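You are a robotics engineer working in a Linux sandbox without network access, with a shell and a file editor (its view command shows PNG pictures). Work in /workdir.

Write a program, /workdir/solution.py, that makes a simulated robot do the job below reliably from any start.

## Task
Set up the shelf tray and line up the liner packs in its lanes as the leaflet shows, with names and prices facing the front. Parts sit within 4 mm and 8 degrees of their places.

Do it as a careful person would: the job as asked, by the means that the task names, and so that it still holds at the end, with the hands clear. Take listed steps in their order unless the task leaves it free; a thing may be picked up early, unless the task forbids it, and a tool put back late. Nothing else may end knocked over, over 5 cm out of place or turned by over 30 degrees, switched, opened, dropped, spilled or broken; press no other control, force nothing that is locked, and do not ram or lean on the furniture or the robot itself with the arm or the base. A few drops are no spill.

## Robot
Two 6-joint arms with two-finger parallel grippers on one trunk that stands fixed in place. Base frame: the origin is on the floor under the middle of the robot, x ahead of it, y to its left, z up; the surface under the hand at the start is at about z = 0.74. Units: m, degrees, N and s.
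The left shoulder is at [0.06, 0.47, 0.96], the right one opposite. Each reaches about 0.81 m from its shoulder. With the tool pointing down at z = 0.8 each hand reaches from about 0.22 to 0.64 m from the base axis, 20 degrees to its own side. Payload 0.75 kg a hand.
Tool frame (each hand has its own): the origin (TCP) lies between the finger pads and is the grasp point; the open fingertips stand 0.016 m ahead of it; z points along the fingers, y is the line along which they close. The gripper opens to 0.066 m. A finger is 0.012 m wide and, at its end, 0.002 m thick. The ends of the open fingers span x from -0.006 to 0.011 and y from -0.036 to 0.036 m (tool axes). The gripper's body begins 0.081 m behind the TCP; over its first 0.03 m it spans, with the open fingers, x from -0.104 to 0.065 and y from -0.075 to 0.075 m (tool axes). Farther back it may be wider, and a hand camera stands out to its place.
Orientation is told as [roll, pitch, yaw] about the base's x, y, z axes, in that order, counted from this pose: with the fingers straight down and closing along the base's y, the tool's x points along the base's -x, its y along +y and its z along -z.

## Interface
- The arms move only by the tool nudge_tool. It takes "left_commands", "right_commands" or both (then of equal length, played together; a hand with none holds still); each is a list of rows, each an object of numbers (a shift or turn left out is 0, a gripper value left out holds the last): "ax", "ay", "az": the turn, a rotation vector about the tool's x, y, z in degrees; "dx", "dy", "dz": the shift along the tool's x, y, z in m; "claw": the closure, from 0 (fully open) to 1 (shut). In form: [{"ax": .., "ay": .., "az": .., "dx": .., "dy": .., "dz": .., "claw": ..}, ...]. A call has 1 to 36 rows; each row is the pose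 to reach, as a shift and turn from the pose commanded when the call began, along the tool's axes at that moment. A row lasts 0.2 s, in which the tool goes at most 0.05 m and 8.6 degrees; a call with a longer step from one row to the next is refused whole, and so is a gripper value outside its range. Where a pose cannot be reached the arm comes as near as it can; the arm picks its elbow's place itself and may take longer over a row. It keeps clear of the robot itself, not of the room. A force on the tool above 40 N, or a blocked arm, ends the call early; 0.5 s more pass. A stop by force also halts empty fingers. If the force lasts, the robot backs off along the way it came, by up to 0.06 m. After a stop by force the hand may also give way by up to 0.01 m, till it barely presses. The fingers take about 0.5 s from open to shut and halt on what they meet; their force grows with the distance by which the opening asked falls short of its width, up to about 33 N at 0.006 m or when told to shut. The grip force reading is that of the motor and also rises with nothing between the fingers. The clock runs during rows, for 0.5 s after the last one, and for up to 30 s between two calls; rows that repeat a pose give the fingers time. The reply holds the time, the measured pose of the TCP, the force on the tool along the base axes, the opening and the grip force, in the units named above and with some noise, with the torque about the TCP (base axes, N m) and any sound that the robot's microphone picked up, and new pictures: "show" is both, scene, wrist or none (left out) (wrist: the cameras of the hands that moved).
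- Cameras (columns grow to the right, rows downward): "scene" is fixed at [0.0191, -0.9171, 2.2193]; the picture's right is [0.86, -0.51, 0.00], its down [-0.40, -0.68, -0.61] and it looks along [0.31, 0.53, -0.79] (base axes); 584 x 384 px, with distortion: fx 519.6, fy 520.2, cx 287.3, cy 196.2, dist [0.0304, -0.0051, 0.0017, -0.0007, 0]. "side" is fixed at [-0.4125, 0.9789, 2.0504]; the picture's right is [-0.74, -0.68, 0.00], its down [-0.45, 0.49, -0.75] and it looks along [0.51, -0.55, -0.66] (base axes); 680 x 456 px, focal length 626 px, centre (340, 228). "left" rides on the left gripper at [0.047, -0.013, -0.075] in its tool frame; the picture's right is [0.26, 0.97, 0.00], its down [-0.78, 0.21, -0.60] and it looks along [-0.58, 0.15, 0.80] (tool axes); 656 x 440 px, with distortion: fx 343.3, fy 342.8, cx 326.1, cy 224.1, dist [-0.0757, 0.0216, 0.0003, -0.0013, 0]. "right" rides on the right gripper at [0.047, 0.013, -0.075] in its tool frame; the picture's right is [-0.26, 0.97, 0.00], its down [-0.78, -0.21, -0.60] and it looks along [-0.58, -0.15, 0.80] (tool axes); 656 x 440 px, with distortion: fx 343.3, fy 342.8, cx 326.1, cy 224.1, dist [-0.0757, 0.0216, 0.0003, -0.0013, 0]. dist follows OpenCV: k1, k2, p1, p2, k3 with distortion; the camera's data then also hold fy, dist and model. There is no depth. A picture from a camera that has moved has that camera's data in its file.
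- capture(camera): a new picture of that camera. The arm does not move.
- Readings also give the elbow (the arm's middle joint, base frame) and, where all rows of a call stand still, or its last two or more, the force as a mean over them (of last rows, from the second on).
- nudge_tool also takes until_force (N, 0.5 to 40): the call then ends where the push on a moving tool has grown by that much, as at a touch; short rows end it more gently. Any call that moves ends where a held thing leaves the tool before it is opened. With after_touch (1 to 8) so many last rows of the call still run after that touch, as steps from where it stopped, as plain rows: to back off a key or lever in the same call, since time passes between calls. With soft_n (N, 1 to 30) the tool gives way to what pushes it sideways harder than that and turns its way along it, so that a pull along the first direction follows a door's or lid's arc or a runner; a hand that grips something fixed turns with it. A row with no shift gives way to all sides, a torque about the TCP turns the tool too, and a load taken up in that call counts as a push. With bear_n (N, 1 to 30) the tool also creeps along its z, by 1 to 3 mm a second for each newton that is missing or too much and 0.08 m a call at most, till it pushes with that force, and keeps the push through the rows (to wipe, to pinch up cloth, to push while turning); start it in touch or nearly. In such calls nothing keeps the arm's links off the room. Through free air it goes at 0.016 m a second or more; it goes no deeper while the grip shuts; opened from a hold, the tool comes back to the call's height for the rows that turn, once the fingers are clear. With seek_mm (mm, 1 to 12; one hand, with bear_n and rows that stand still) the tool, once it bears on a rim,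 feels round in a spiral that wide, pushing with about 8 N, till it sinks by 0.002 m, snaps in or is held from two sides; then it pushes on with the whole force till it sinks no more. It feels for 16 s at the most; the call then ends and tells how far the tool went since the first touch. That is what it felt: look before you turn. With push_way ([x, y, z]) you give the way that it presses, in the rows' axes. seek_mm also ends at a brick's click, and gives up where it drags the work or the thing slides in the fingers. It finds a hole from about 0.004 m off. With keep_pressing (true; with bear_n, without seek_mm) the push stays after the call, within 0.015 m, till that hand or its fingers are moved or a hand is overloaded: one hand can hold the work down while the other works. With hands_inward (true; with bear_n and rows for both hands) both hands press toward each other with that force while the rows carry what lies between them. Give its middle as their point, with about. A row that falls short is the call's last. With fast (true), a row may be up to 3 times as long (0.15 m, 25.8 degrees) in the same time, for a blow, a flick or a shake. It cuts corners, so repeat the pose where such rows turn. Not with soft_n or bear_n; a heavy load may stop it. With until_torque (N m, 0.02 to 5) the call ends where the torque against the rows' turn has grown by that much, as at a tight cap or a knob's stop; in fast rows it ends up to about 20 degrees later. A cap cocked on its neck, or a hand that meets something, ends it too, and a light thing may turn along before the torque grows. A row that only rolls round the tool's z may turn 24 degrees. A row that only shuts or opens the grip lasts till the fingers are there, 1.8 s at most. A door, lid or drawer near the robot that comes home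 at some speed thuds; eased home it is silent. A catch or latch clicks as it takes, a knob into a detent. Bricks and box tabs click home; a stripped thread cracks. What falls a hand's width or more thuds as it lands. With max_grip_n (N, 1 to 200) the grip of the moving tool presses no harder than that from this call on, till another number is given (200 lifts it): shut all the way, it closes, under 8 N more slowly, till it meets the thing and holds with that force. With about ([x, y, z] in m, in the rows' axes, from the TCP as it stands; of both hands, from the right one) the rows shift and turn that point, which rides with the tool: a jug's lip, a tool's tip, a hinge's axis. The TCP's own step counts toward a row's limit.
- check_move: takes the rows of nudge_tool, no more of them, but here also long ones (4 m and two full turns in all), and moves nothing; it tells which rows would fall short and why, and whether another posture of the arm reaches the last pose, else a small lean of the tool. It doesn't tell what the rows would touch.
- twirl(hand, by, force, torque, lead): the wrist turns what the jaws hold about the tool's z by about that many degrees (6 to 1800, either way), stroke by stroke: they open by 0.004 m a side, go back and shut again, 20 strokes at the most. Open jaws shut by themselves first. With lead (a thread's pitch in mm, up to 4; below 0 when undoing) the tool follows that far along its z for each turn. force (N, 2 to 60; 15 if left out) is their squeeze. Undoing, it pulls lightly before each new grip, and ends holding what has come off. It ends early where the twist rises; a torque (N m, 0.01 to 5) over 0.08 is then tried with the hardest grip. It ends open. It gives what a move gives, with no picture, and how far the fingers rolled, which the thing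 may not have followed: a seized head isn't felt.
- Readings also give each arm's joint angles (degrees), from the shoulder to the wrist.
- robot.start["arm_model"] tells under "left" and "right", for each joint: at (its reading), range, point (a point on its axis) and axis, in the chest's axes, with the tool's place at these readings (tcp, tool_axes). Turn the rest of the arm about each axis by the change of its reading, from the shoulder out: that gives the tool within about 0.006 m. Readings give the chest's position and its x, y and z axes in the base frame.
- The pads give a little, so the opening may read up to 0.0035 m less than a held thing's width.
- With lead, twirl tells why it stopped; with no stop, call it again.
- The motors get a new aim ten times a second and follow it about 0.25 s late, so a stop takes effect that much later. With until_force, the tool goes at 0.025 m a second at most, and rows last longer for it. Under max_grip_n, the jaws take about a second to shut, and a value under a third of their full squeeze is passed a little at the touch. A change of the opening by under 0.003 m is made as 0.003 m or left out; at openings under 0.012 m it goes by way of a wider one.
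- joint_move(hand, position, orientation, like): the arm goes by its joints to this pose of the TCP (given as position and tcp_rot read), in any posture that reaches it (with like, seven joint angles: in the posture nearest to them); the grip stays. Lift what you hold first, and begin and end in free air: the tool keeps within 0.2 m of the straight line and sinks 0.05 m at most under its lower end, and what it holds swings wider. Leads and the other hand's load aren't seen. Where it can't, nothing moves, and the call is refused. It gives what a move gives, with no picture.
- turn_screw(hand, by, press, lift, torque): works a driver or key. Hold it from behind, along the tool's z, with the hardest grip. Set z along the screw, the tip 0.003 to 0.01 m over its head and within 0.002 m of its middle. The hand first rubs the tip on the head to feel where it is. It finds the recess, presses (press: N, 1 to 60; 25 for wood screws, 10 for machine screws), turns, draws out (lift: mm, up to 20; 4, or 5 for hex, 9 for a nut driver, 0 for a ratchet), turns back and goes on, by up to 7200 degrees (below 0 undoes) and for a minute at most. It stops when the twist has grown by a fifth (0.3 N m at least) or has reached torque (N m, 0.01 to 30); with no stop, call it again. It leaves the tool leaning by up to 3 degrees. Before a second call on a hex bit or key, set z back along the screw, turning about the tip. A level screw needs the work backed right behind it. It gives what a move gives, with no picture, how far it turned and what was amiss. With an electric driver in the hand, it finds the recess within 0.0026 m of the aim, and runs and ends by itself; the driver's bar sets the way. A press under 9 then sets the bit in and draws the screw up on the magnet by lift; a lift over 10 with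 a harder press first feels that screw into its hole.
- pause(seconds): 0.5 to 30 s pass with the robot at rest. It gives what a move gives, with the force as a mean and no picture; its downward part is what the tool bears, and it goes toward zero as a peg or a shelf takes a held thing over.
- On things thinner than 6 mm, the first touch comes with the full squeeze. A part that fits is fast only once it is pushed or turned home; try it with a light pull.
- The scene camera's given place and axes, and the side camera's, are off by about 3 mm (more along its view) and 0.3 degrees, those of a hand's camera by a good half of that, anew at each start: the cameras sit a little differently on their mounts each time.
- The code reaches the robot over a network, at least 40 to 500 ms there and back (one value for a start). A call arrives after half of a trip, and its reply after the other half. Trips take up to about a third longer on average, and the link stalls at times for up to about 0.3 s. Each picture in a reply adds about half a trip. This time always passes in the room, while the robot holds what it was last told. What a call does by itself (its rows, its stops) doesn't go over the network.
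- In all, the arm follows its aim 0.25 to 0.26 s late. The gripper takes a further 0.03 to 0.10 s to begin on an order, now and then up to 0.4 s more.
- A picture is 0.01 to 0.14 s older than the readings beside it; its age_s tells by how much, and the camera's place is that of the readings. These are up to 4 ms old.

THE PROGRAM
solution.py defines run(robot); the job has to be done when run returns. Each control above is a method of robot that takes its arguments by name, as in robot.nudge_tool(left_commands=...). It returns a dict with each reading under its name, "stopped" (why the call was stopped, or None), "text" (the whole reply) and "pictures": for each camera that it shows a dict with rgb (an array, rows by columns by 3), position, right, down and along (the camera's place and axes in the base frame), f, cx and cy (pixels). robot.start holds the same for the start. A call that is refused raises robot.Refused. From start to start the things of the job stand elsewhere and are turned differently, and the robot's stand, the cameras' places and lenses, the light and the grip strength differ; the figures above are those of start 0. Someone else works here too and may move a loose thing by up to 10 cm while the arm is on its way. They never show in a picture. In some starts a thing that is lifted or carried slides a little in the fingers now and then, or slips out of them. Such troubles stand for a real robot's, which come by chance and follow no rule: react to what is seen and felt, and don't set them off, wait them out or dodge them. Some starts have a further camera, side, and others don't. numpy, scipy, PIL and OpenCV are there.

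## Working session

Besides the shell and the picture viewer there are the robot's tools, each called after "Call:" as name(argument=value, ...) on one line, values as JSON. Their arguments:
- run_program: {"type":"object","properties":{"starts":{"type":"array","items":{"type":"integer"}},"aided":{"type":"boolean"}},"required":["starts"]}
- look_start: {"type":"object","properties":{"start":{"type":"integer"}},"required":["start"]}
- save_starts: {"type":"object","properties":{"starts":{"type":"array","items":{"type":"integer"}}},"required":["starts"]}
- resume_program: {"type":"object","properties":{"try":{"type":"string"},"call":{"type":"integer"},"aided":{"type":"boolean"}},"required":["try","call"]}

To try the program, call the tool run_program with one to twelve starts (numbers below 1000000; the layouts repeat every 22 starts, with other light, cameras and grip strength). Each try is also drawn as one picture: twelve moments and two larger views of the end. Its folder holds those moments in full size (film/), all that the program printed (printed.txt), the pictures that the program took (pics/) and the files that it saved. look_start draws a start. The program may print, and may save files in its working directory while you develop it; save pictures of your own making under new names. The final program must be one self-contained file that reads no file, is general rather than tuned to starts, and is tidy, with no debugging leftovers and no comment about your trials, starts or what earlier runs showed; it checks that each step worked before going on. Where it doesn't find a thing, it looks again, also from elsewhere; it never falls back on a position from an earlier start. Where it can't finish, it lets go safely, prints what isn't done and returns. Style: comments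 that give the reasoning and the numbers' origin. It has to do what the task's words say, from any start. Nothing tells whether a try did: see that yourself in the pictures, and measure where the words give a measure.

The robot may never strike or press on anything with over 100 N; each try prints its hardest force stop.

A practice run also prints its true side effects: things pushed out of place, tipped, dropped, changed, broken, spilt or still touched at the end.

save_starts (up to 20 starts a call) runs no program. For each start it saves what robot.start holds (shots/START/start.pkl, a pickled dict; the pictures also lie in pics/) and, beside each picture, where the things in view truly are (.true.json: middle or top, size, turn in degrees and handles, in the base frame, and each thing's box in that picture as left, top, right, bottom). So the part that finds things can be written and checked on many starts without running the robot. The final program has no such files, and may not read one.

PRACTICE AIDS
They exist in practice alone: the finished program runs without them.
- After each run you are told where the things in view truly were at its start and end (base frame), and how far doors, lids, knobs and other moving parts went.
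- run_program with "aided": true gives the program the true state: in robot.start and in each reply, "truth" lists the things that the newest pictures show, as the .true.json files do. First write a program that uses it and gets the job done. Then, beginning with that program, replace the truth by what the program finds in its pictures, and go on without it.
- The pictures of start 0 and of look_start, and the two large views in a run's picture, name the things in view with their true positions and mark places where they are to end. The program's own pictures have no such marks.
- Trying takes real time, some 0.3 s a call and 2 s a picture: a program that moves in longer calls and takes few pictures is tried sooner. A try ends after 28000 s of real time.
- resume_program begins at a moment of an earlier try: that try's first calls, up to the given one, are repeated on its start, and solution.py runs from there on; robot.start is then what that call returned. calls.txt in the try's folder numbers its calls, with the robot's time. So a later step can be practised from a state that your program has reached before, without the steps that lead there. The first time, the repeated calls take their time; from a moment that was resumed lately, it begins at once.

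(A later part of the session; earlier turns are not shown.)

```bash
cd /workdir && cat src/f_arm.py
```

```text
# ---------------------------------------------------------------- the arms

# The arms' build, as in robot.start["arm_model"]. Joint angles (degrees) are counted alike for both arms.
SHOULDER = np.array([0.06, 0.47, 0.96])
UPPER, FORE, HAND, BEND = 0.30594, 0.3, 0.1997, 11.31
FLANGE = np.array([[0.0, 0, 1], [0, 1, 0], [-1, 0, 0]])
# Inside the joints' ranges. An elbow straighter than 39 degrees turns the joints' friction into a force reading
# near the 40 N stop, and a wrist straighter than 18 is close to its singular pose.
LOW = np.array([-120, -70, 39, -110, 18, -165])
HIGH = np.array([120, 66, 140, 110, 118, 165])
SLACK = np.array([8, 4, 8, 8, 7, 8])    # how far a move that was planned inside these limits may still pass them
LIFT = 85 * MM          # carries a part's underside over the tallest one, the 70 mm back plate
# Spread of what the readings don't know: joint zeros (degrees), the shoulder's place (m) and lean (degrees),
# sag of joints 2 to 5 (degrees per N m), lengths of upper arm and forearm, and the fingers' place (m).
UNKNOWN = np.r_[[2.5] * 6, [7 * MM] * 3, [0.3] * 2, [0.3] * 4, [1.5 * MM] * 5]
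RANDOM = np.random.default_rng(0)


class Stuck(Exception):
    """A step that can't be done."""


def chain(side, q, stretch=(0, 0)):
    """The poses of upper arm, forearm and tool; the links run along their x."""
    upper = pose(turn(Z, q[0]) @ turn(Y, q[1] + BEND - 90), SHOULDER * (1, side, 1))
    fore = upper @ pose(turn(Y, q[2] - BEND), (UPPER + stretch[0]) * X)
    wrist = pose(turn(X, q[3]) @ turn(Y, q[4]) @ turn(X, q[5]) @ FLANGE, (FORE + stretch[1]) * X)
    return upper, fore, fore @ wrist @ shift(z=HAND)


def solve(side, T):
    """Joint angles for one tool pose or an array of them; out of reach, the elbow comes out straight."""
    x, y, z = (T[..., :3, k] for k in range(3))
    w = T[..., :3, 3] - HAND * z - SHOULDER * (1, side, 1)
    swing, d = np.arctan2(w[..., 1], w[..., 0]), np.linalg.norm(w, axis=-1)
    bend = np.arccos(np.clip((d * d - UPPER ** 2 - FORE ** 2) / (2 * UPPER * FORE), -1, 1))
    lean = np.arccos(w[..., 2] / d) - np.arctan2(FORE * np.sin(bend), UPPER + FORE * np.cos(bend))
    ahead = np.stack([np.sin(lean + bend) * np.cos(swing), np.sin(lean + bend) * np.sin(swing), np.cos(lean + bend)], -1)
    across = np.stack([-np.sin(swing), np.cos(swing), 0 * swing], -1)
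    q = [swing, lean - BEND * DEG, bend + BEND * DEG,
         np.arctan2((across * z).sum(-1), (np.cross(across, ahead) * z).sum(-1)),
         np.arccos(np.clip((ahead * z).sum(-1), -1, 1)), np.arctan2((ahead * y).sum(-1), -(ahead * x).sum(-1))]
    return np.stack(q, -1) / DEG


def levers(side, q):
    """How far out the elbow, the wrist and the tool's direction bear on joints 2 to 5 under gravity."""
    upper, fore, tool = chain(side, q)
    axes = np.array([upper[:3, 1], upper[:3, 1], fore[:3, 0], fore[:3, :3] @ turn(X, q[3])[:, 1]])
    return axes @ np.cross(Z, [UPPER * upper[:3, 0], FORE * fore[:3, 0], tool[:3, 2]]).T


def true_pose(side, q, errors):
    zero, place, lean, sag, stretch, tip = np.split(errors, [6, 9, 11, 15, 17])
    # Torque (N m) from about 1 kg each of upper arm, forearm and hand.
    torque = (levers(side, q) * [(24, 14, 0.8), (0, 14, 0.8), (0, 0, 0.8), (0, 0, 0.8)]).sum(1)
    shoulder = shift(*SHOULDER * (1, side, 1))
    stand = shoulder @ pose(turn(np.r_[lean, 0], 1), place) @ inv(shoulder)
    return stand @ chain(side, q + zero + np.r_[0, sag * torque, 0], stretch)[2] @ shift(*tip)


def play(side, q):
    """Where each joint comes to rest from its command: the middle, and how far it trails that either way.

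    Gravity sets the middle and friction the trail, which grows with the shoulder's load (fitted to slow sweeps).
    """
    arms = levers(side, q)
    load = arms[0] @ (1, 0.75, 0.07) - 0.4
    return (np.array([0, 1.33 + 3.2 * load, 0.45, 0.5 * arms[2, 2], -0.08 + 0.6 * arms[3, 2], 0]),
            np.array([0.16, 1.15 + 1.9 * load, 0.43, 0.17, 0.28, 0.18]))


class Arm:
    """An arm that is steered by where its tool truly is."""

    def __init__(self, robot, name):
        self.robot, self.name, self.side = robot, name, 1 if name == "left" else -1
        self.shoulder = SHOULDER * (1, self.side, 1)
        self.errors, self.doubt = np.zeros(len(UNKNOWN)), np.diag(UNKNOWN ** 2)
        self.tool, self.mount = Frame(np.eye(4)), camera_mount(self.side)
        self.bias = np.zeros((2, 6))        # what play() misses of the middle and of the trail
        self.drag = np.zeros(6)             # how far a load holds the joints back
        self.other, self.claw, self.stop = None, 0.0, None
        self.whim = 0       # chance in the choice of poses, so that a step that failed is tried another way
        self.held, self.origin = None, None     # the part in the fingers, and where it stood
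        self.read(robot.start)
        self.command, self.command_known = self.q, False
        self.lens = self.view(robot.start["pictures"][name])
        # The place given with a picture is that of the readings, but for a fixed shift in the base frame.
        self.camera_shift = camera_pose(robot.start["pictures"][name])[:3, 3] - (chain(self.side, self.q)[2] @ self.mount)[:3, 3]

    def read(self, reply):
        for arm in filter(None, (self, self.other)):
            R = Rotation.from_euler("xyz", reply[arm.name + "_tcp_rot"], degrees=True).as_matrix() @ DOWN
            arm.gap = reply[arm.name + "_finger_gap"]
            arm.read_pose(pose(R, reply[arm.name + "_position"]))

    def read_pose(self, T):
        self.q = solve(self.side, T)
        self.tool.T = self.pose_at(self.q)

    def pose_at(self, q):
        return true_pose(self.side, q, self.errors)

    def joints(self, T):
        """The joint readings at which the tool truly has this pose."""
        aim = shift(*-self.errors[6:9]) @ T
        for _ in range(4):
            q = solve(self.side, aim) - self.errors[:6]
            aim = T @ inv(self.pose_at(q)) @ aim
        return q

    def strain(self, T):
        """A cost for each of an array of tool poses: low with room to spare, infinite beyond the limits."""
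        q = solve(self.side, shift(*-self.errors[6:9]) @ T) - self.errors[:6]
        room = np.minimum(q - LOW, HIGH - q)
        cost = 2 * (np.maximum(1 - room / (10, 6, 14, 20, 15, 25), 0) ** 2).sum(-1)
        # The wrist keeps off the trunk, and the hand's body off the robot's stand (check_move: x 0.175, z 0.86).
        wrist = T[..., :3, 3] - HAND * T[..., :3, 2]
        x, _, z = np.moveaxis(T[..., :3, :3] @ box((-115, 65), (-75, 75), (-125, -81)).T + T[..., :3, 3:], -2, 0)
        clear = (np.hypot(wrist[..., 0], wrist[..., 1]) > 0.22) & ((x > 0.185) | (z > 0.885)).all(-1)
        return np.where((room.min(-1) > 0) & clear, cost + self.whim * RANDOM.random(cost.shape), np.inf)

    def hand(self, T=None, gap=None):
        """The hand as things, now or at another pose: both fingertips, both knuckles, the body."""
        tool, gap = Frame(self.tool.T if T is None else T), self.gap if gap is None else gap
        fingers = [Frame(shift(y=s * gap / 2), tool, FINGERS[s][k]) for k in (0, 1) for s in (-1, 1)]
        return fingers + [Frame(np.eye(4), tool, BODY)]

    def limbs(self, q=None):
        """The whole arm as things, with what it holds."""
        q = self.q if q is None else q
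        T = self.pose_at(q)
        things = self.hand(T) + [Frame(link, None, LINK) for link in chain(self.side, q)[:2]]
        return things + ([Frame(T @ self.held.T, None, self.held.shape)] if self.held else [])

    # ------------------------------------------------------------ seeing

    def picture(self):
        """A new picture. Its camera data update the pose, since the wrist creeps a little after a move."""
        picture = self.robot.capture(camera=self.name)["pictures"][self.name]
        self.read_pose(shift(*-self.camera_shift) @ camera_pose(picture) @ inv(camera_mount(self.side)))
        return picture

    def view(self, picture=None):
        view = View(picture or self.picture(), Frame(self.mount, Frame(self.tool.T)))
        view.hide(self.hand()[:4])
        return view

    def fit_mount(self, pictures):
        """Finds the camera's place on the hand from the open fingers, which stay sharp in the pictures' mean."""
        mean = dict(pictures[0], rgb=np.mean([p["rgb"] for p in pictures], 0))
        view, hand = View(mean, Frame(camera_mount(self.side))), self.hand(np.eye(4), OPEN)
        view.hide([Frame(finger.T, None, Shape([(finger.shape.corners[:8], "robot")])) for finger in hand[2:4]])
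        backdrop = Frame(np.eye(4), None, Shape([(box((-3e3, 3e3), (-3e3, 3e3), (500, 510)), "mat")], 9.0))
        good = Fit(view, hand[:2], hand[:2] + [backdrop], view.frame, spread(1.4, 0.12), least=0.5).good
        self.mount = view.frame.T
        return good

    def learn(self, picture, q, tray, scene):
        """Improves the estimate of the arm's errors from a picture of the tray (a Kalman filter's step)."""
        self.tool.T = T = self.pose_at(q)
        view = self.view(picture)
        G = np.array([difference(T, true_pose(self.side, q, self.errors + 1e-3 * e)) / (1e-3 * e.sum())
                      for e in np.diag(UNKNOWN)]).T
        prior = G @ self.doubt @ G.T + spread(0.2, 0.04)
        fit = Fit(view, [tray], scene, view.frame.parent, prior, least=0.7)
        good = fit.good and fit.count > 120
        if good:
            gain = self.doubt @ G.T @ np.linalg.inv(prior)
            change = gain @ fit.moved
            self.errors = self.errors + change
            # A twentieth of the change stays in doubt, as the step is only linear.
            self.doubt = self.doubt - gain @ (prior - fit.covariance) @ gain.T + np.diag((change / 20) ** 2)
        self.tool.T = self.pose_at(self.q)
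        return good

    # ------------------------------------------------------------ moving

    def jump(self, q):
        """Moves by joint_move, after which the commanded pose is known exactly. For free air only."""
        T = chain(self.side, q)[2]
        angles = Rotation.from_matrix(T[:3, :3] @ DOWN).as_euler("xyz", degrees=True)
        like = np.insert(q * (-self.side, 1, 1, -self.side, 1, -self.side), 2, 0)
        reply = self.robot.joint_move(hand=self.name, position=T[:3, 3].tolist(), orientation=angles.tolist(),
                                      like=like.tolist())
        self.read(reply)
        self.command, self.command_known = (self.q, False) if reply["stopped"] else (q, True)

    def send(self, commands, **options):
        """Plays joint commands as rows of nudge_tool. Returns whether all of them ran."""
        rows, at = [], self.command
        for command in commands:
            x = difference(chain(self.side, at)[2], chain(self.side, command)[2])
            n = int(max(np.linalg.norm(x[:3]) / 0.04, np.linalg.norm(x[3:]) / (7.5 * DEG))) + 1     # a row's limits
            rows += list(np.linspace(at, command, n + 1)[1:])
            at = command
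        for first in range(0, len(rows), 36):
            start, part = chain(self.side, self.command)[2], rows[first:first + 36]
            steps = [difference(start, chain(self.side, q)[2]) / (1, 1, 1, DEG, DEG, DEG) for q in part]
            plain = [dict(zip(("dx", "dy", "dz", "ax", "ay", "az"), x.tolist()), claw=self.claw) for x in steps]
            reply = self.robot.nudge_tool(**{self.name + "_commands": plain}, **options)
            self.read(reply)
            self.command, self.stop = part[-1], reply["stopped"]
            if self.stop:       # the next rows count from where the tool has come to rest
                self.command, self.command_known = self.q, False
                return False
            if any("out of reach" in key for key in reply):
                self.command, self.command_known = self.q - play(self.side, self.q)[0], False
                raise Stuck(f"the {self.name} arm falls short")
        return True

    def follow(self, path, learn=True):
        """Leads the joints through these readings, each commanded beyond its aim by the play of its direction."""
        moves = np.abs(path - self.q).max(0) > (0.05, 0.08, 0.1, 0.15, 0.15, 0.15)      # else not worth a move
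        q, commands = self.q, []
        for aim in np.where(moves, path, self.q):
            way = np.sign(aim - q)
            middle, trail = play(self.side, aim)
            middle = middle + self.drag + self.bias[0]
            lag = middle - way * (trail + self.bias[1])
            commands += [aim - lag] if commands else [q - lag, aim - lag]       # takes up the play before moving
            q = aim
        # The last row puts each command in the middle of its play, where the joint neither creeps nor is jogged.
        if not self.send(commands + commands[-1:] * 2 + [q - middle]):
            return False
        if learn:       # slowly, since most of a single miss is chance
            self.bias += 0.07 * np.clip(self.q - q, -0.4, 0.4) * [np.abs(way), -way]
        return True

    def line(self, T, pace=15 * MM, learn=True):
        """Moves the tool straight to a pose, by pace a row."""
        start, x = self.tool.T, difference(self.tool.T, T)
        n = int(max(np.linalg.norm(x[:3]) / pace, np.linalg.norm(x[3:]) / (5 * DEG))) + 1
        path = np.array([self.joints(start @ step(x * (k + 1) / n)) for k in range(n)])
        if (np.minimum(path - LOW, HIGH - path) < np.minimum(np.minimum(self.q - LOW, HIGH - self.q) - 1, -SLACK)).any():
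            raise Stuck(f"the {self.name} arm doesn't reach")
        return self.follow(path, learn)

    def miss(self, T, points):
        """How far points that ride with the tool (tool axes) are from where they would be with the tool at T."""
        return apply(self.tool.T, points) - apply(T, points)

    def settle(self, T, points, within, pace=15 * MM):
        """Moves to a pose in free air and corrects until the points are within that distance, seen from above."""
        for _ in range(5):
            self.line(T, pace)
            miss = self.miss(T, points)
            blocked = self.stop or miss[:, 2].max() > 9 * MM       # free moves end up to 6 mm high
            if blocked or (np.linalg.norm(miss[:, :2], axis=1).max() < within and np.abs(miss[:, 2]).max() < 2 * within):
                break
        return not self.stop and np.linalg.norm(miss, axis=1).max() < 4 * within

    def lift(self, up):
        """Raises the tool by that much."""
        try:
            self.line(shift(z=up) @ self.tool.T)
        except Stuck:       # at full stretch the hand only rises if it also comes back
            self.line(shift(*up * (Z + unit(self.shoulder - self.tool.T[:3, 3]) / 4)) @ self.tool.T)

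    def rise(self):
        """Lifts the fingertips, and what they hold, until they are over all parts."""
        for _ in range(4):      # friction in the joints can stop a move
            lowest = min(apply(thing.world(), thing.shape.corners)[:, 2].min()
                         for thing in filter(None, self.hand()[:2] + [self.held]))
            if lowest > MAT_TOP + LIFT - 10 * MM:
                return
            self.lift(MAT_TOP + LIFT - lowest)
        raise Stuck(f"the {self.name} hand doesn't come up")

    def grips(self, span):
        """Whether the opening fits a part of that size: a 3 mm plate reads 1.9 mm, and empty fingers 0."""
        return max(span - 9 * MM, 0.8 * MM) < self.gap < span + 5.5 * MM

    def open(self, gap):
        self.claw = float(np.clip(1 - gap / OPEN, 0, 1))
        self.send([self.command] * 2)

    def shut(self, force):
        self.claw = 1.0
        self.send([self.command] * 4, max_grip_n=force)
```

```bash
cd /workdir && sed -n 1,450p src/g_job.py
```

```text
# ---------------------------------------------------------------- grips and places

PULL = 122 * MM         # brings the back slot within reach and leaves the tray's middle 45 mm inside the mat's edge
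# The space over the mat and round it in which loose parts may stand, seen or not.
CROWD = Shape([(box((-270, 175), (-530, 530), (0, 66)), "film")], 1.0)
IN_STAND = spread((3, 2, 0.2), (2, 0.1, 1))
# A plate in the tray stands on its floor, in the slot or 6 mm beside it, or else has an end up on a rail.
ON_FLOOR, ON_RAIL = spread((2, 3, 0.5), (4, 0.2, 0.7)), spread((2, 2, 5), (4, 4, 0.7))
# How far the fingers reach down a part: 20 mm as a rule, so that it stays in them if it slides a little. They are
# wedges, 2 mm thick plus 0.44 of the depth, and have 8 mm between packs, 14 behind the fence and 12 behind a ticket.
DEPTHS = {"back plate": 24 * MM, "fence": 14 * MM, "plain ticket": 14 * MM, "rose ticket": 14 * MM}
SHALLOW = 9 * MM
# How far below its place a part is aimed; the soft arm presses with about 1 N for each mm.
PRESS = {"back plate": 7 * MM, "divider": 7 * MM, "plain pack": 1.5 * MM, "rose pack": 1.5 * MM}
# How far the fingers open to let go: 4 mm at the crowded front, and 3 more for a pack, which springs back by that.
RELEASE = {"back plate": 11 * MM, "divider": 11 * MM, "plain pack": 6 * MM, "rose pack": 6 * MM}
STOP, ASIDE = 5, 8          # the costs of setting a part down on its way and of moving a neighbour, as for awkward grips
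SPREAD = 34 * MM        # the fingers' opening for pushing a pack: on its flat front, and clear of the dividers
SNUG = 1.2 * MM         # not worth a push
CREEP = 0.7 * MM        # how far the packs stay behind when the tray is pushed back under them
FIRM, GENTLE = 200, 15      # N: the full squeeze for plates; less for the soft packs


def grip(point, tilt, lean=0, flip=0):
    """The tool with its fingertips at a point, closing along y; tilt turns it about y, lean about x."""
    return pose(turn(Y, tilt) @ turn(X, lean) @ turn(Z, flip) @ DOWN, point) @ shift(*-TIP)


def grips(part, shallow=False):
    """Ways to take a part by its faces, with their costs.

    The hand tilts along the part, and holds a plate off centre, where the reach needs it. For a pack that is out
    of reach otherwise, the hand also leans across it. A fallen pack is taken near its middle, from any side and
    across either of the two sizes that the hand spans, so that tilting the hand rolls it over.
    """
    if part.rest():
        found = [shift(z=part.height / 2) @ pose(R) @ grip((0, 0, 0), tilt, 0, flip) @ shift(z=-8 * MM)
                 for R, tilt, flip in itertools.product(RESTS[:2], range(0, 360, 5), (0, 180))]
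        return np.array(found), np.zeros(len(found))
    depth = SHALLOW if shallow else DEPTHS.get(part.kind, 20 * MM)
    offsets = (-0.4, -0.3, -0.15, 0, 0.15, 0.3, 0.4) if part.length > 0.1 else (0,)
    leans = (0, -15, 15, -25, 25) if part.is_pack and not shallow else (0,)
    found = []
    for offset, tilt, lean, flip in itertools.product(offsets, range(-60, 61, 6), leans, (0, 180)):
        height = part.height - depth - part.thickness / 2 * np.sin(abs(lean) * DEG)
        found.append((grip((offset * part.length, 0, height), tilt, lean, flip), 8 * offset ** 2 + abs(lean) / 4))
    return [np.array(column) for column in zip(*found)]


def pushers(pack):
    """Ways to set both fingertips against a pack's front, halfway up; tilted, so that the wedges stay off it."""
    return np.array([flat(0, -pack.thickness / 2 - 4.5 * MM, pack.height / 2, 90) @ grip((0, 0, 0), -tilt, 0, flip)
                     for flip, least in ((0, 24), (180, 12)) for tilt in range(least, 41, 4)])


def draggers(pack):
    """Ways to set both fingertips on a pack's domed top, side by side."""
    return np.array([flat(0, 0, pack.height + 3 * MM, 90 + yaw) @ grip((0, 0, 0), -tilt, 0, flip)
                     for yaw, tilt, flip in itertools.product(range(-40, 41, 20), range(0, 49, 8), (0, 180))])


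class Place(Frame):
    """Where a part belongs in the tray, and the part that is meant for it."""

    def __init__(self, tray, kind, x, y, yaw=-90):
        super().__init__(flat(x * MM, y * MM, FLOOR * MM, yaw), tray)
        self.kind, self.part = kind, None
        # A pack is set down ahead of its place, where the fingers have room, but 4 mm short of the fence's rail.
        self.entry = shift(y=-min(12, x - PACK_X[-1] + 6) * MM * kind.endswith("pack"))
        # The fence goes in leaning forward, as its slot allows, which keeps the rear finger off the packs.
        if kind == "fence":
            self.entry = pose(turn(X, 6), 3 * MM * Z)

    def poses(self, entry=np.eye(4)):
        """Unprinted plates go in either way round."""
        printed = self.kind.endswith(("pack", "ticket"))
        return [self.world() @ entry @ flat(0, 0, 0, yaw) for yaw in ((0,) if printed else (0, 180))]

    def offset(self, part):
        """Shift and turn from the place to a part, at the height of its middle."""
        up = shift(z=part.height / 2)
        return min((difference(T @ up, part.world() @ up) for T in self.poses()), key=lambda x: abs(x[5]))

    def filled(self, shift_mm=3.4, turn_deg=7):
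        """Inside the 4 mm and 8 degrees asked for by what a picture may err."""
        if self.part is None:
            return False
        x = self.offset(self.part)
        # A plate has to be in at both ends: on a rail an end stands 12 mm high, and beside one 6 mm to the side.
        raised, swung = np.abs(x[4:]) * self.part.length / 2
        return (np.linalg.norm(x[:2]) < shift_mm * MM and np.linalg.norm(x[3:]) < turn_deg * DEG
                and x[2] + raised < 5 * MM and (self.part.is_pack or swung < 2 * MM))

    def nearly_filled(self):
        """Whether a pack stands so near that it is lined up rather than lifted anew."""
        return self.kind.endswith("pack") and self.filled(25, 15)


def leaflet_steps(tray):
    """The places in the leaflet's order. Lanes fill from the back; the plain one is on the robot's left."""
    places = [Place(tray, "back plate", BACK_X, 0)]
    places += [Place(tray, "divider", (BACK_X + FENCE_X) / 2, y, 0) for y in (LANE, 0, -LANE)]
    lanes = (("plain", LANE / 2), ("rose", -LANE / 2))
    places += [Place(tray, name + " pack", x, y) for name, y in lanes for x in PACK_X]
    places += [Place(tray, "fence", FENCE_X, 0)]
    return places + [Place(tray, name + " ticket", TICKET_X, y) for name, y in lanes]


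# Camera orientations to choose from: every direction from 42 degrees up, and every roll about it.
AIM = unit(np.array([0, -0.17, 1]))     # the clearest part of the picture, just above the fingertips
SIGHTS = np.array([turn(Z, azimuth) @ turn(Y, 90 + elevation) @ turn(Z, roll) @ turn(X, -9.6)
                   for azimuth in range(0, 360, 20) for elevation in (84, 70, 56, 42) for roll in range(0, 360, 30)])


# ---------------------------------------------------------------- the job

class Job:
    def __init__(self, robot):
        self.robot = robot
        self.arms = [Arm(robot, "left"), Arm(robot, "right")]
        self.arms[0].other, self.arms[1].other = self.arms[::-1]
        self.tray = Frame(np.eye(4), None, tray_shape())
        self.mat = Frame(np.eye(4), self.tray, mat_shape())
        self.crowd = Frame(np.eye(4), self.mat, CROWD)
        self.parts, self.places = [], leaflet_steps(self.tray)
        self.home = None            # where the tray stood
        self.lost_at = None         # where a part was last known before it went missing
        self.searched = False       # whether it has been looked for since
        self.unseen = None          # a part that was let go and hasn't been measured since

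    def things(self, but=None):
        """Everything that stands on the table."""
        held = [arm.held for arm in self.arms]
        return [self.tray, self.mat] + [p for p in self.parts if p is not but and p not in held]

    def scene(self, arm):
        """Everything that an arm's camera may have in view."""
        return [self.tray, self.mat] + self.parts + arm.other.limbs()[:7]

    # ------------------------------------------------------------ going about

    def path(self, arm, goal):
        """A clear way in joint space: straight if possible, else bowed up and back by shoulder and elbow."""
        things, other = self.things() + [self.crowd], arm.other.limbs()

        def room(q):
            limbs = arm.limbs(q)
            return min(clearance(limbs, things, 12 * MM), clearance(limbs, other, 42 * MM) - 30 * MM)

        needed = min(room(arm.q), room(goal)) - 2 * MM
        for bow in ((0, 0), (-3, 0), (-6, 0), (-10, 0), (-15, 10), (-30, 25), (-45, 35), (-65, 45)):
            u = np.linspace(0, 1, int(max(np.abs(goal - arm.q).max() / 5, -bow[0] / 2)) + 3)[1:, None]
            u = (1 - np.cos(np.pi * u)) / 4 + u / 2         # eases in and out
            path = arm.q + (goal - arm.q) * u + np.sin(np.pi * u) * np.r_[0, bow, 0, 0, 0]
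            path[:-1] = np.clip(path[:-1], LOW - 4, HIGH + 4)
            if all(room(q) >= needed for q in path[:-1]):
                return path
        return None

    def travel(self, arm, goal):
        """Takes an arm over the parts to these joint angles. Ends early if what it holds slips out."""
        arm.rise()
        for _ in range(4):
            if not arm.command_known:
                arm.jump(arm.q - play(arm.side, arm.q)[0])
            path = self.path(arm, goal)
            if path is None and not self.parked(arm.other):
                self.park(arm.other)
                path = self.path(arm, goal)
            if path is None:
                break
            if arm.follow(path) or self.dropped(arm):
                return
        raise Stuck(f"the {arm.name} arm finds no way")

    def rest(self, arm):
        return solve(arm.side, pose(DOWN, (0.3, 0.5 * arm.side, 1.03)))

    def parked(self, arm):
        return np.abs(arm.q - self.rest(arm)).max() < 6

    def park(self, arm):
        if not self.parked(arm):
            self.travel(arm, self.rest(arm))

    def dropped(self, arm):
        """Notes it if the held part has left the fingers."""
        lost = arm.held is not None and (not arm.grips(arm.held.span(inv(arm.held.T))) or "left the tool" in (arm.stop or ""))
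        if lost:
            self.forget(arm.held)
        return lost

    def forget(self, part):
        self.lost_at, self.searched = np.r_[part.world()[:2, 3], MAT_TOP + 35 * MM], False
        self.parts.remove(part)
        for place in self.places:
            if place.part is part:
                place.part = None
        for arm in self.arms:
            if arm.held is part:
                arm.held = None

    # ------------------------------------------------------------ looking

    def viewpoint(self, arm, points, distance, dislike, avoid=(), keep_off=()):
        """Joint angles from which the camera sees most of the points; dislike rates the directions of sight."""
        rotations, farther = np.tile(SIGHTS, (3, 1, 1)), np.repeat((0, 0.3, 0.7), len(SIGHTS))
        sights = rotations @ AIM
        eyes = points.mean(0) - sights * distance * (1 + farther[:, None])
        tools = np.tile(np.eye(4), (len(eyes), 1, 1))
        tools[:, :3, :3], tools[:, :3, 3] = rotations, eyes
        tools = tools @ inv(arm.mount)
        cost = arm.strain(tools) + dislike(sights) + 1.4 * farther + np.abs(solve(arm.side, tools) - arm.q).max(1) / 300
        for eye in avoid:
            cost += 2 * np.exp(-((eyes - eye) ** 2).sum(1) / 0.07 ** 2)
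        rotations, eyes, tools, cost = (a[cost < np.inf] for a in (rotations, eyes, tools, cost))
        other = arm.other.limbs()[:7] + list(keep_off)
        seen = arm.lens.shows(arm.lens.pixels((points - eyes[:, None]) @ rotations))
        for k, point in enumerate(points):
            seen[:, k] &= cast(self.parts + other, point, eyes - point)[0] > 1
        for k in np.argsort(cost + 4 * (1 - seen.mean(1))):
            q = arm.joints(tools[k])
            limbs = arm.limbs(q)
            if (clearance(limbs, other + arm.other.limbs()[7:], 0.06) >= 0.06
                    and clearance(limbs, self.things() + [self.crowd], 0.03) >= 0.03):
                return q
        raise Stuck(f"the {arm.name} camera finds no viewpoint")

    def look(self, arm, *aim, **limits):
        if arm.claw:
            arm.open(OPEN)
        self.travel(arm, self.viewpoint(arm, *aim, **limits))
        return arm.view()

    def tray_points(self):
        """Places on the tray's rim and rails, whose outlines tell where it is."""
        return apply(self.tray.T, np.r_[box((-140, -70, 0, 70, 140), (-102, 102), (FLOOR,)),
                                        box((-140, -100, 120), (-50, 0, 50), (RAIL_TOP,))])

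    def locate_tray(self):
        """A first estimate from whichever camera shows the tray. From here on it defines where things are."""
        for arm in self.arms:
            arm.jump(self.rest(arm))
        for camera in ("scene", "side"):
            if camera in self.robot.start["pictures"]:
                if find_tray(View(self.robot.capture(camera=camera)["pictures"][camera]), self.tray, self.things()):
                    return
        for y, arm in itertools.product((0.1, -0.05), self.arms):
            arm.jump(solve(arm.side, pose(DOWN, (0.32, y * arm.side, 1.05))))
            found = find_tray(arm.view(), self.tray, self.things())
            arm.jump(self.rest(arm))
            if found:
                return
        raise Stuck("the tray isn't to be seen")

    def calibrate(self, arm):
        """The readings are off by up to 12 mm and 6 degrees; pictures of the tray from varied postures mend that."""
        self.park(arm.other)
        used, eyes = 0, []
        for batch in range(3):
            shots = []
            for k in range(6 if batch else 8):
                # Round the arm's side of the tray, steeply and flatly in turn.
                way = turn(Z, -arm.side * (0, 75, 30, 110)[k % 4]) @ turn(Y, (45, 80, 62)[k % 3]) @ X
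                self.travel(arm, self.viewpoint(arm, self.tray_points(), 0.25, lambda s: 8 * (1 - s @ way), avoid=eyes))
                shots.append((arm.picture(), arm.q))
                eyes.append(apply(arm.tool.T, arm.mount[:3, 3]))
            if used or arm.fit_mount([picture for picture, _ in shots]):
                used += sum(arm.learn(*shot, self.tray, self.scene(arm)) for shot in shots)
            if used >= 6:
                return
        raise Stuck(f"the {arm.name} camera doesn't make out the tray")

    def see_tray(self, view, arm):
        """Measures the tray. The farther off it is sought, the better the fit has to be, as its rails repeat."""
        expected, scene = self.tray.T, self.scene(arm)
        align_tray(view, self.tray, self.mat, scene[2:])
        for mm, degrees, least in ((1, 0.3, 0.62), (5, 1.5, 0.68), (40, 5, 0.76)):
            if Fit(view, [self.tray], scene, self.tray, spread((mm, mm, 0.4), (0.1, 0.1, degrees)), least).good:
                return True
        self.tray.T = expected
        return False

    def base_under(self, T):
        return self.tray if np.abs(apply(inv(self.tray.T), T[:3, 3])[:2] / (0.146, 0.102)).max() < 1 else self.mat

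    def measure(self, view, arm, part):
        """Moves a part to where a picture shows it. Returns whether it is there."""
        scene, in_tray = self.scene(arm), self.base_under(part.world()) is self.tray
        if part.is_pack and part is arm.held:       # its print tells where its top is, but hardly how it is tilted
            return not part.rest() and fit_print(view, part, scene, spread((2, 0.05, 2), 0.02)) > 0
        if part is arm.other.held:
            return self.measure_held(view, scene, part)
        part.level(support(scene, part.middle())[0])
        if part.is_pack and part.rest():
            return match_pack(view, part, scene, 10 * MM, 0.3, anew=False)
        if part.is_pack:
            return fit_print(view, part, scene, ON_MAT) > 0
        return any(Fit(view, [part], scene, part, prior).good for prior in ((ON_FLOOR, ON_RAIL) if in_tray else (IN_STAND,)))

    def measure_held(self, view, scene, plate):
        """A held plate can slide along the fingers and swing about the line between them."""
        for k in range(4):
            start = plate.T
            x, y, z = apply(inv(pose(start[:3, :3], TIP - 4 * MM * Z)), start[:3, 3])
            lever = np.eye(6)
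            lever[:3, 3:] = [[0, z, -y], [-z, 0, x], [y, -x, 0]]
            for slide, swing in ((2, 2), (6, 10)):
                plate.T = start
                fit = Fit(view, [plate], scene, plate, lever @ spread((slide, 1.2, slide), (1.2, swing, 0.5)) @ lever.T)
                # In an oblique view a long slide looks much like a shift across the fingers, which can't be.
                if fit.good and abs(fit.moved[1]) < 2.5 * MM:
                    break
            if not fit.good or np.linalg.norm(fit.moved[:3]) < 2 * MM:      # else the prior may have held it back
                break
        return k > 0 or fit.good

    def views_of(self, arm, part, keep_off=()):
        """Pictures of a part from up to three viewpoints that suit it; with the tray, if it is in or over that."""
        heights = (1,) if part.is_pack else (0.3, 1)
        marks = box((-0.5, -0.4, -0.2, 0, 0.2, 0.4, 0.5), (-0.4, 0.4), heights) * (part.length, part.thickness, part.height) / MM
        points, distance, eyes = apply(part.world(), marks), 0.18 + part.length / 3, []
        in_tray = self.base_under(part.world()) is self.tray
        if in_tray:
            points, distance = np.r_[points, self.tray_points()], max(distance + 0.03, 0.26)

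        def dislike(sights):
            # Packs from above. Until the fence is in the way, the tray's front shows truest from behind, where the
            # lit bevels of its rails don't pass for its floor.
            if part.is_pack:
                behind = in_tray and not self.places[-3].part
                return (25 if part.rest() else 4) * (1 + sights[:, 2]) + 2 * behind * np.maximum(sights[:, 0], 0)
            # Plates obliquely, so that both face and line show: tickets from their printed side, and dividers in
            # the tray from the arm's own, so that the two cameras see opposite faces.
            across = sights @ part.world()[:3, 1]
            if part.kind == "divider" and in_tray:
                across = -arm.side * sights[:, 1]
            elif not part.kind.endswith("ticket"):
                across = np.abs(across)
            return 16 * (across - 0.45) ** 2 + 4 * (sights[:, 2] + 0.75) ** 2

        for _ in range(3):
            view = self.look(arm, points, distance, dislike, avoid=eyes, keep_off=keep_off)
            eyes.append(view.eye())
            yield view

    def check(self, arm, part, views=(), place=None):
        """Measures a part in these views or in new ones. A part that is in none of them is forgotten.

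        A part in the tray is measured against the tray in the same picture, so that the arm's errors drop out.
        As one picture can err, it counts as off a given place only if all views say so.
        """
        expected, found = part.T, None
        for view in itertools.chain(views, self.views_of(arm, part)):
            sure = part.parent is not self.tray or self.see_tray(view, arm)
            if (sure or found is None) and self.measure(view, arm, part):
                found = part.T
                if sure and (place is None or place.filled()):
                    break
            part.T = expected
        self.unseen = None
        if found is None:
            self.forget(part)
            return False
        part.T = found
        return True

    def missing(self):
        return [kind for kind in KINDS if sum(p.kind == kind for p in self.parts) < sum(p.kind == kind for p in self.places)]

    def survey(self):
        """Looks over the mat and the table round it until all parts are known; first where one went missing."""
        beside = [(x, y * side) for x, y in ((10, 250), (60, 320), (-70, 300), (60, 200)) for side in (1, -1)]
        around = [(x, y) for x in (-200, -50, 100) for y in (-440, -300, -150, 0, 150, 300, 440)]
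        spots = [apply(self.mat.world(), np.array([x, y, 35]) * MM) for x, y in beside + around]
        if self.lost_at is not None:
            spots = [self.lost_at] * 2 + sorted(spots, key=lambda s: np.linalg.norm(s - self.lost_at))
        # Things on the table match a pack's face by up to 0.4 and a pack's bare end by as little, so the first
        # round for packs takes only what is sure.
        for packs, least in ((True, 0.45), (True, 0.33), (False, None)):
            eyes = []
            for k in range(len(spots)):
                wanted = [kind for kind in self.missing() if kind.endswith("pack") == packs]
                if not wanted:
                    break
                alike = [p.middle() for p in self.parts if p.is_pack == packs]
                if k == len(beside) and alike and self.lost_at is None:     # the rest will be near their like
                    spots[k:] = sorted(spots[k:], key=lambda s: np.linalg.norm(s - np.mean(alike, 0)))
                spot = spots[k]
                arm = self.arms[bool(spot[1] < 0)]
                # Packs show best from above; plates obliquely, from the outside and from the robot's side in turn.
                way = -Z if packs else turn(Z, -arm.side * (55, 80, 15)[k // 2 % 3]) @ turn(Y, 56) @ X
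                view = self.look(arm, spot + box((-110, 0, 110), (-70, 0, 70), (0,)), 0.25 if packs else 0.3,
                                 lambda sights: 25 * (1 - sights @ way), avoid=eyes)
                eyes.append(view.eye())
                found = self.new_packs(arm, view, spot, wanted, least) if packs else find_plates(view, self.scene(arm), wanted)
                for part in found:
                    part.put(part.T, self.tray if self.base_under(part.T) is self.tray else None)
                    self.parts.append(part)
        self.searched = True

    def new_packs(self, arm, view, spot, wanted, least):
        """The packs in a view that aren't known yet. One that went missing may have fallen over."""
        found = [pack for pack in find_packs(view, self.things()[:2])
                 if all(np.linalg.norm((p.middle() - pack.middle())[:2]) > 0.04 for p in self.parts if p.is_pack)]
        if self.lost_at is None:
            return found
        hints = (Part(kind, shift(*spot)) for kind in wanted)
        hints = found or [pack for pack in hints if match_pack(view, pack, self.things(), 0.12, 0.27)][:1]
        packs = []
        for pack in hints:      # only a look from right above tells which face is up
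            view = self.look(arm, pack.middle() + box((-45, 45), (-45, 45), (25,)), 0.17, lambda s: 25 * (1 + s[:, 2]))
            scene = self.things() + packs
            if match_pack(view, pack, scene, 0.02, least) or pack in found and fit_print(view, pack, scene, ON_MAT, 0.9):
                packs.append(pack)
        return packs

    # ------------------------------------------------------------ planning

    def blockers(self, hand, part, T, room=-2 * MM):
        """What is in the way of a hand round a part at T. The fingertips need this room, or may brush a neighbour."""
        found = [thing for thing in self.things(but=part) if clearance(hand[:2], [thing], 2 * MM) <= room
                 or clearance(hand[2:4], [thing], 4 * MM) < 4 * MM or clearance(hand[4:], [thing], 6 * MM) < 6 * MM]
        return found + [part] * int(clearance(hand[4:], [Frame(T, None, part.shape)], 6 * MM) < 6 * MM)

    def hand_at(self, arm, part, T, G):
        """The hand round a part at T, with the least opening that will do; one that leans opens wide."""
        return arm.hand(T @ G, OPEN if abs((T @ G)[2, 1]) > 0.2 else part.span(G) + 3 * MM)

    def effort(self, arm, tools):
        """The cost of working at these tool poses, with the lift from there. An upright hand is best."""
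        tilt = np.arccos(np.clip(-tools[..., 2, 2], -1, 1)) / DEG
        grazing = np.maximum(-tools[..., 2, 0], 0)      # with its side of the hand down, the camera sees little
        cost = arm.strain(tools) + arm.strain(shift(z=LIFT) @ tools) + (tilt / 50) ** 2 + 1.5 * grazing
        return np.where(tilt < 66, cost, np.inf)

    def easiest(self, G, start, goal):
        """The arms and grips that reach a thing at both poses, the easiest first."""
        cost = np.array([self.effort(arm, start @ G) + self.effort(arm, goal @ G) for arm in self.arms])
        return [(self.arms[i], G[k]) for i, k in zip(*np.unravel_index(np.argsort(cost, None), cost.shape)) if cost[i, k] < np.inf]

    def free(self, part, poses, room, keep_off=()):
        """Those of the poses in which a pack would have that much room to other packs, or a plate to plates."""
        others = [p for p in self.parts if p is not part and p.is_pack == part.is_pack] + list(keep_off)
        return [T for T in poses if clearance([Frame(T, None, part.shape)], others) > room]

    def spots(self, pack, rests=(0,), keep_off=()):
        """Free places for a pack on the left of the mat, where no stands are."""
```

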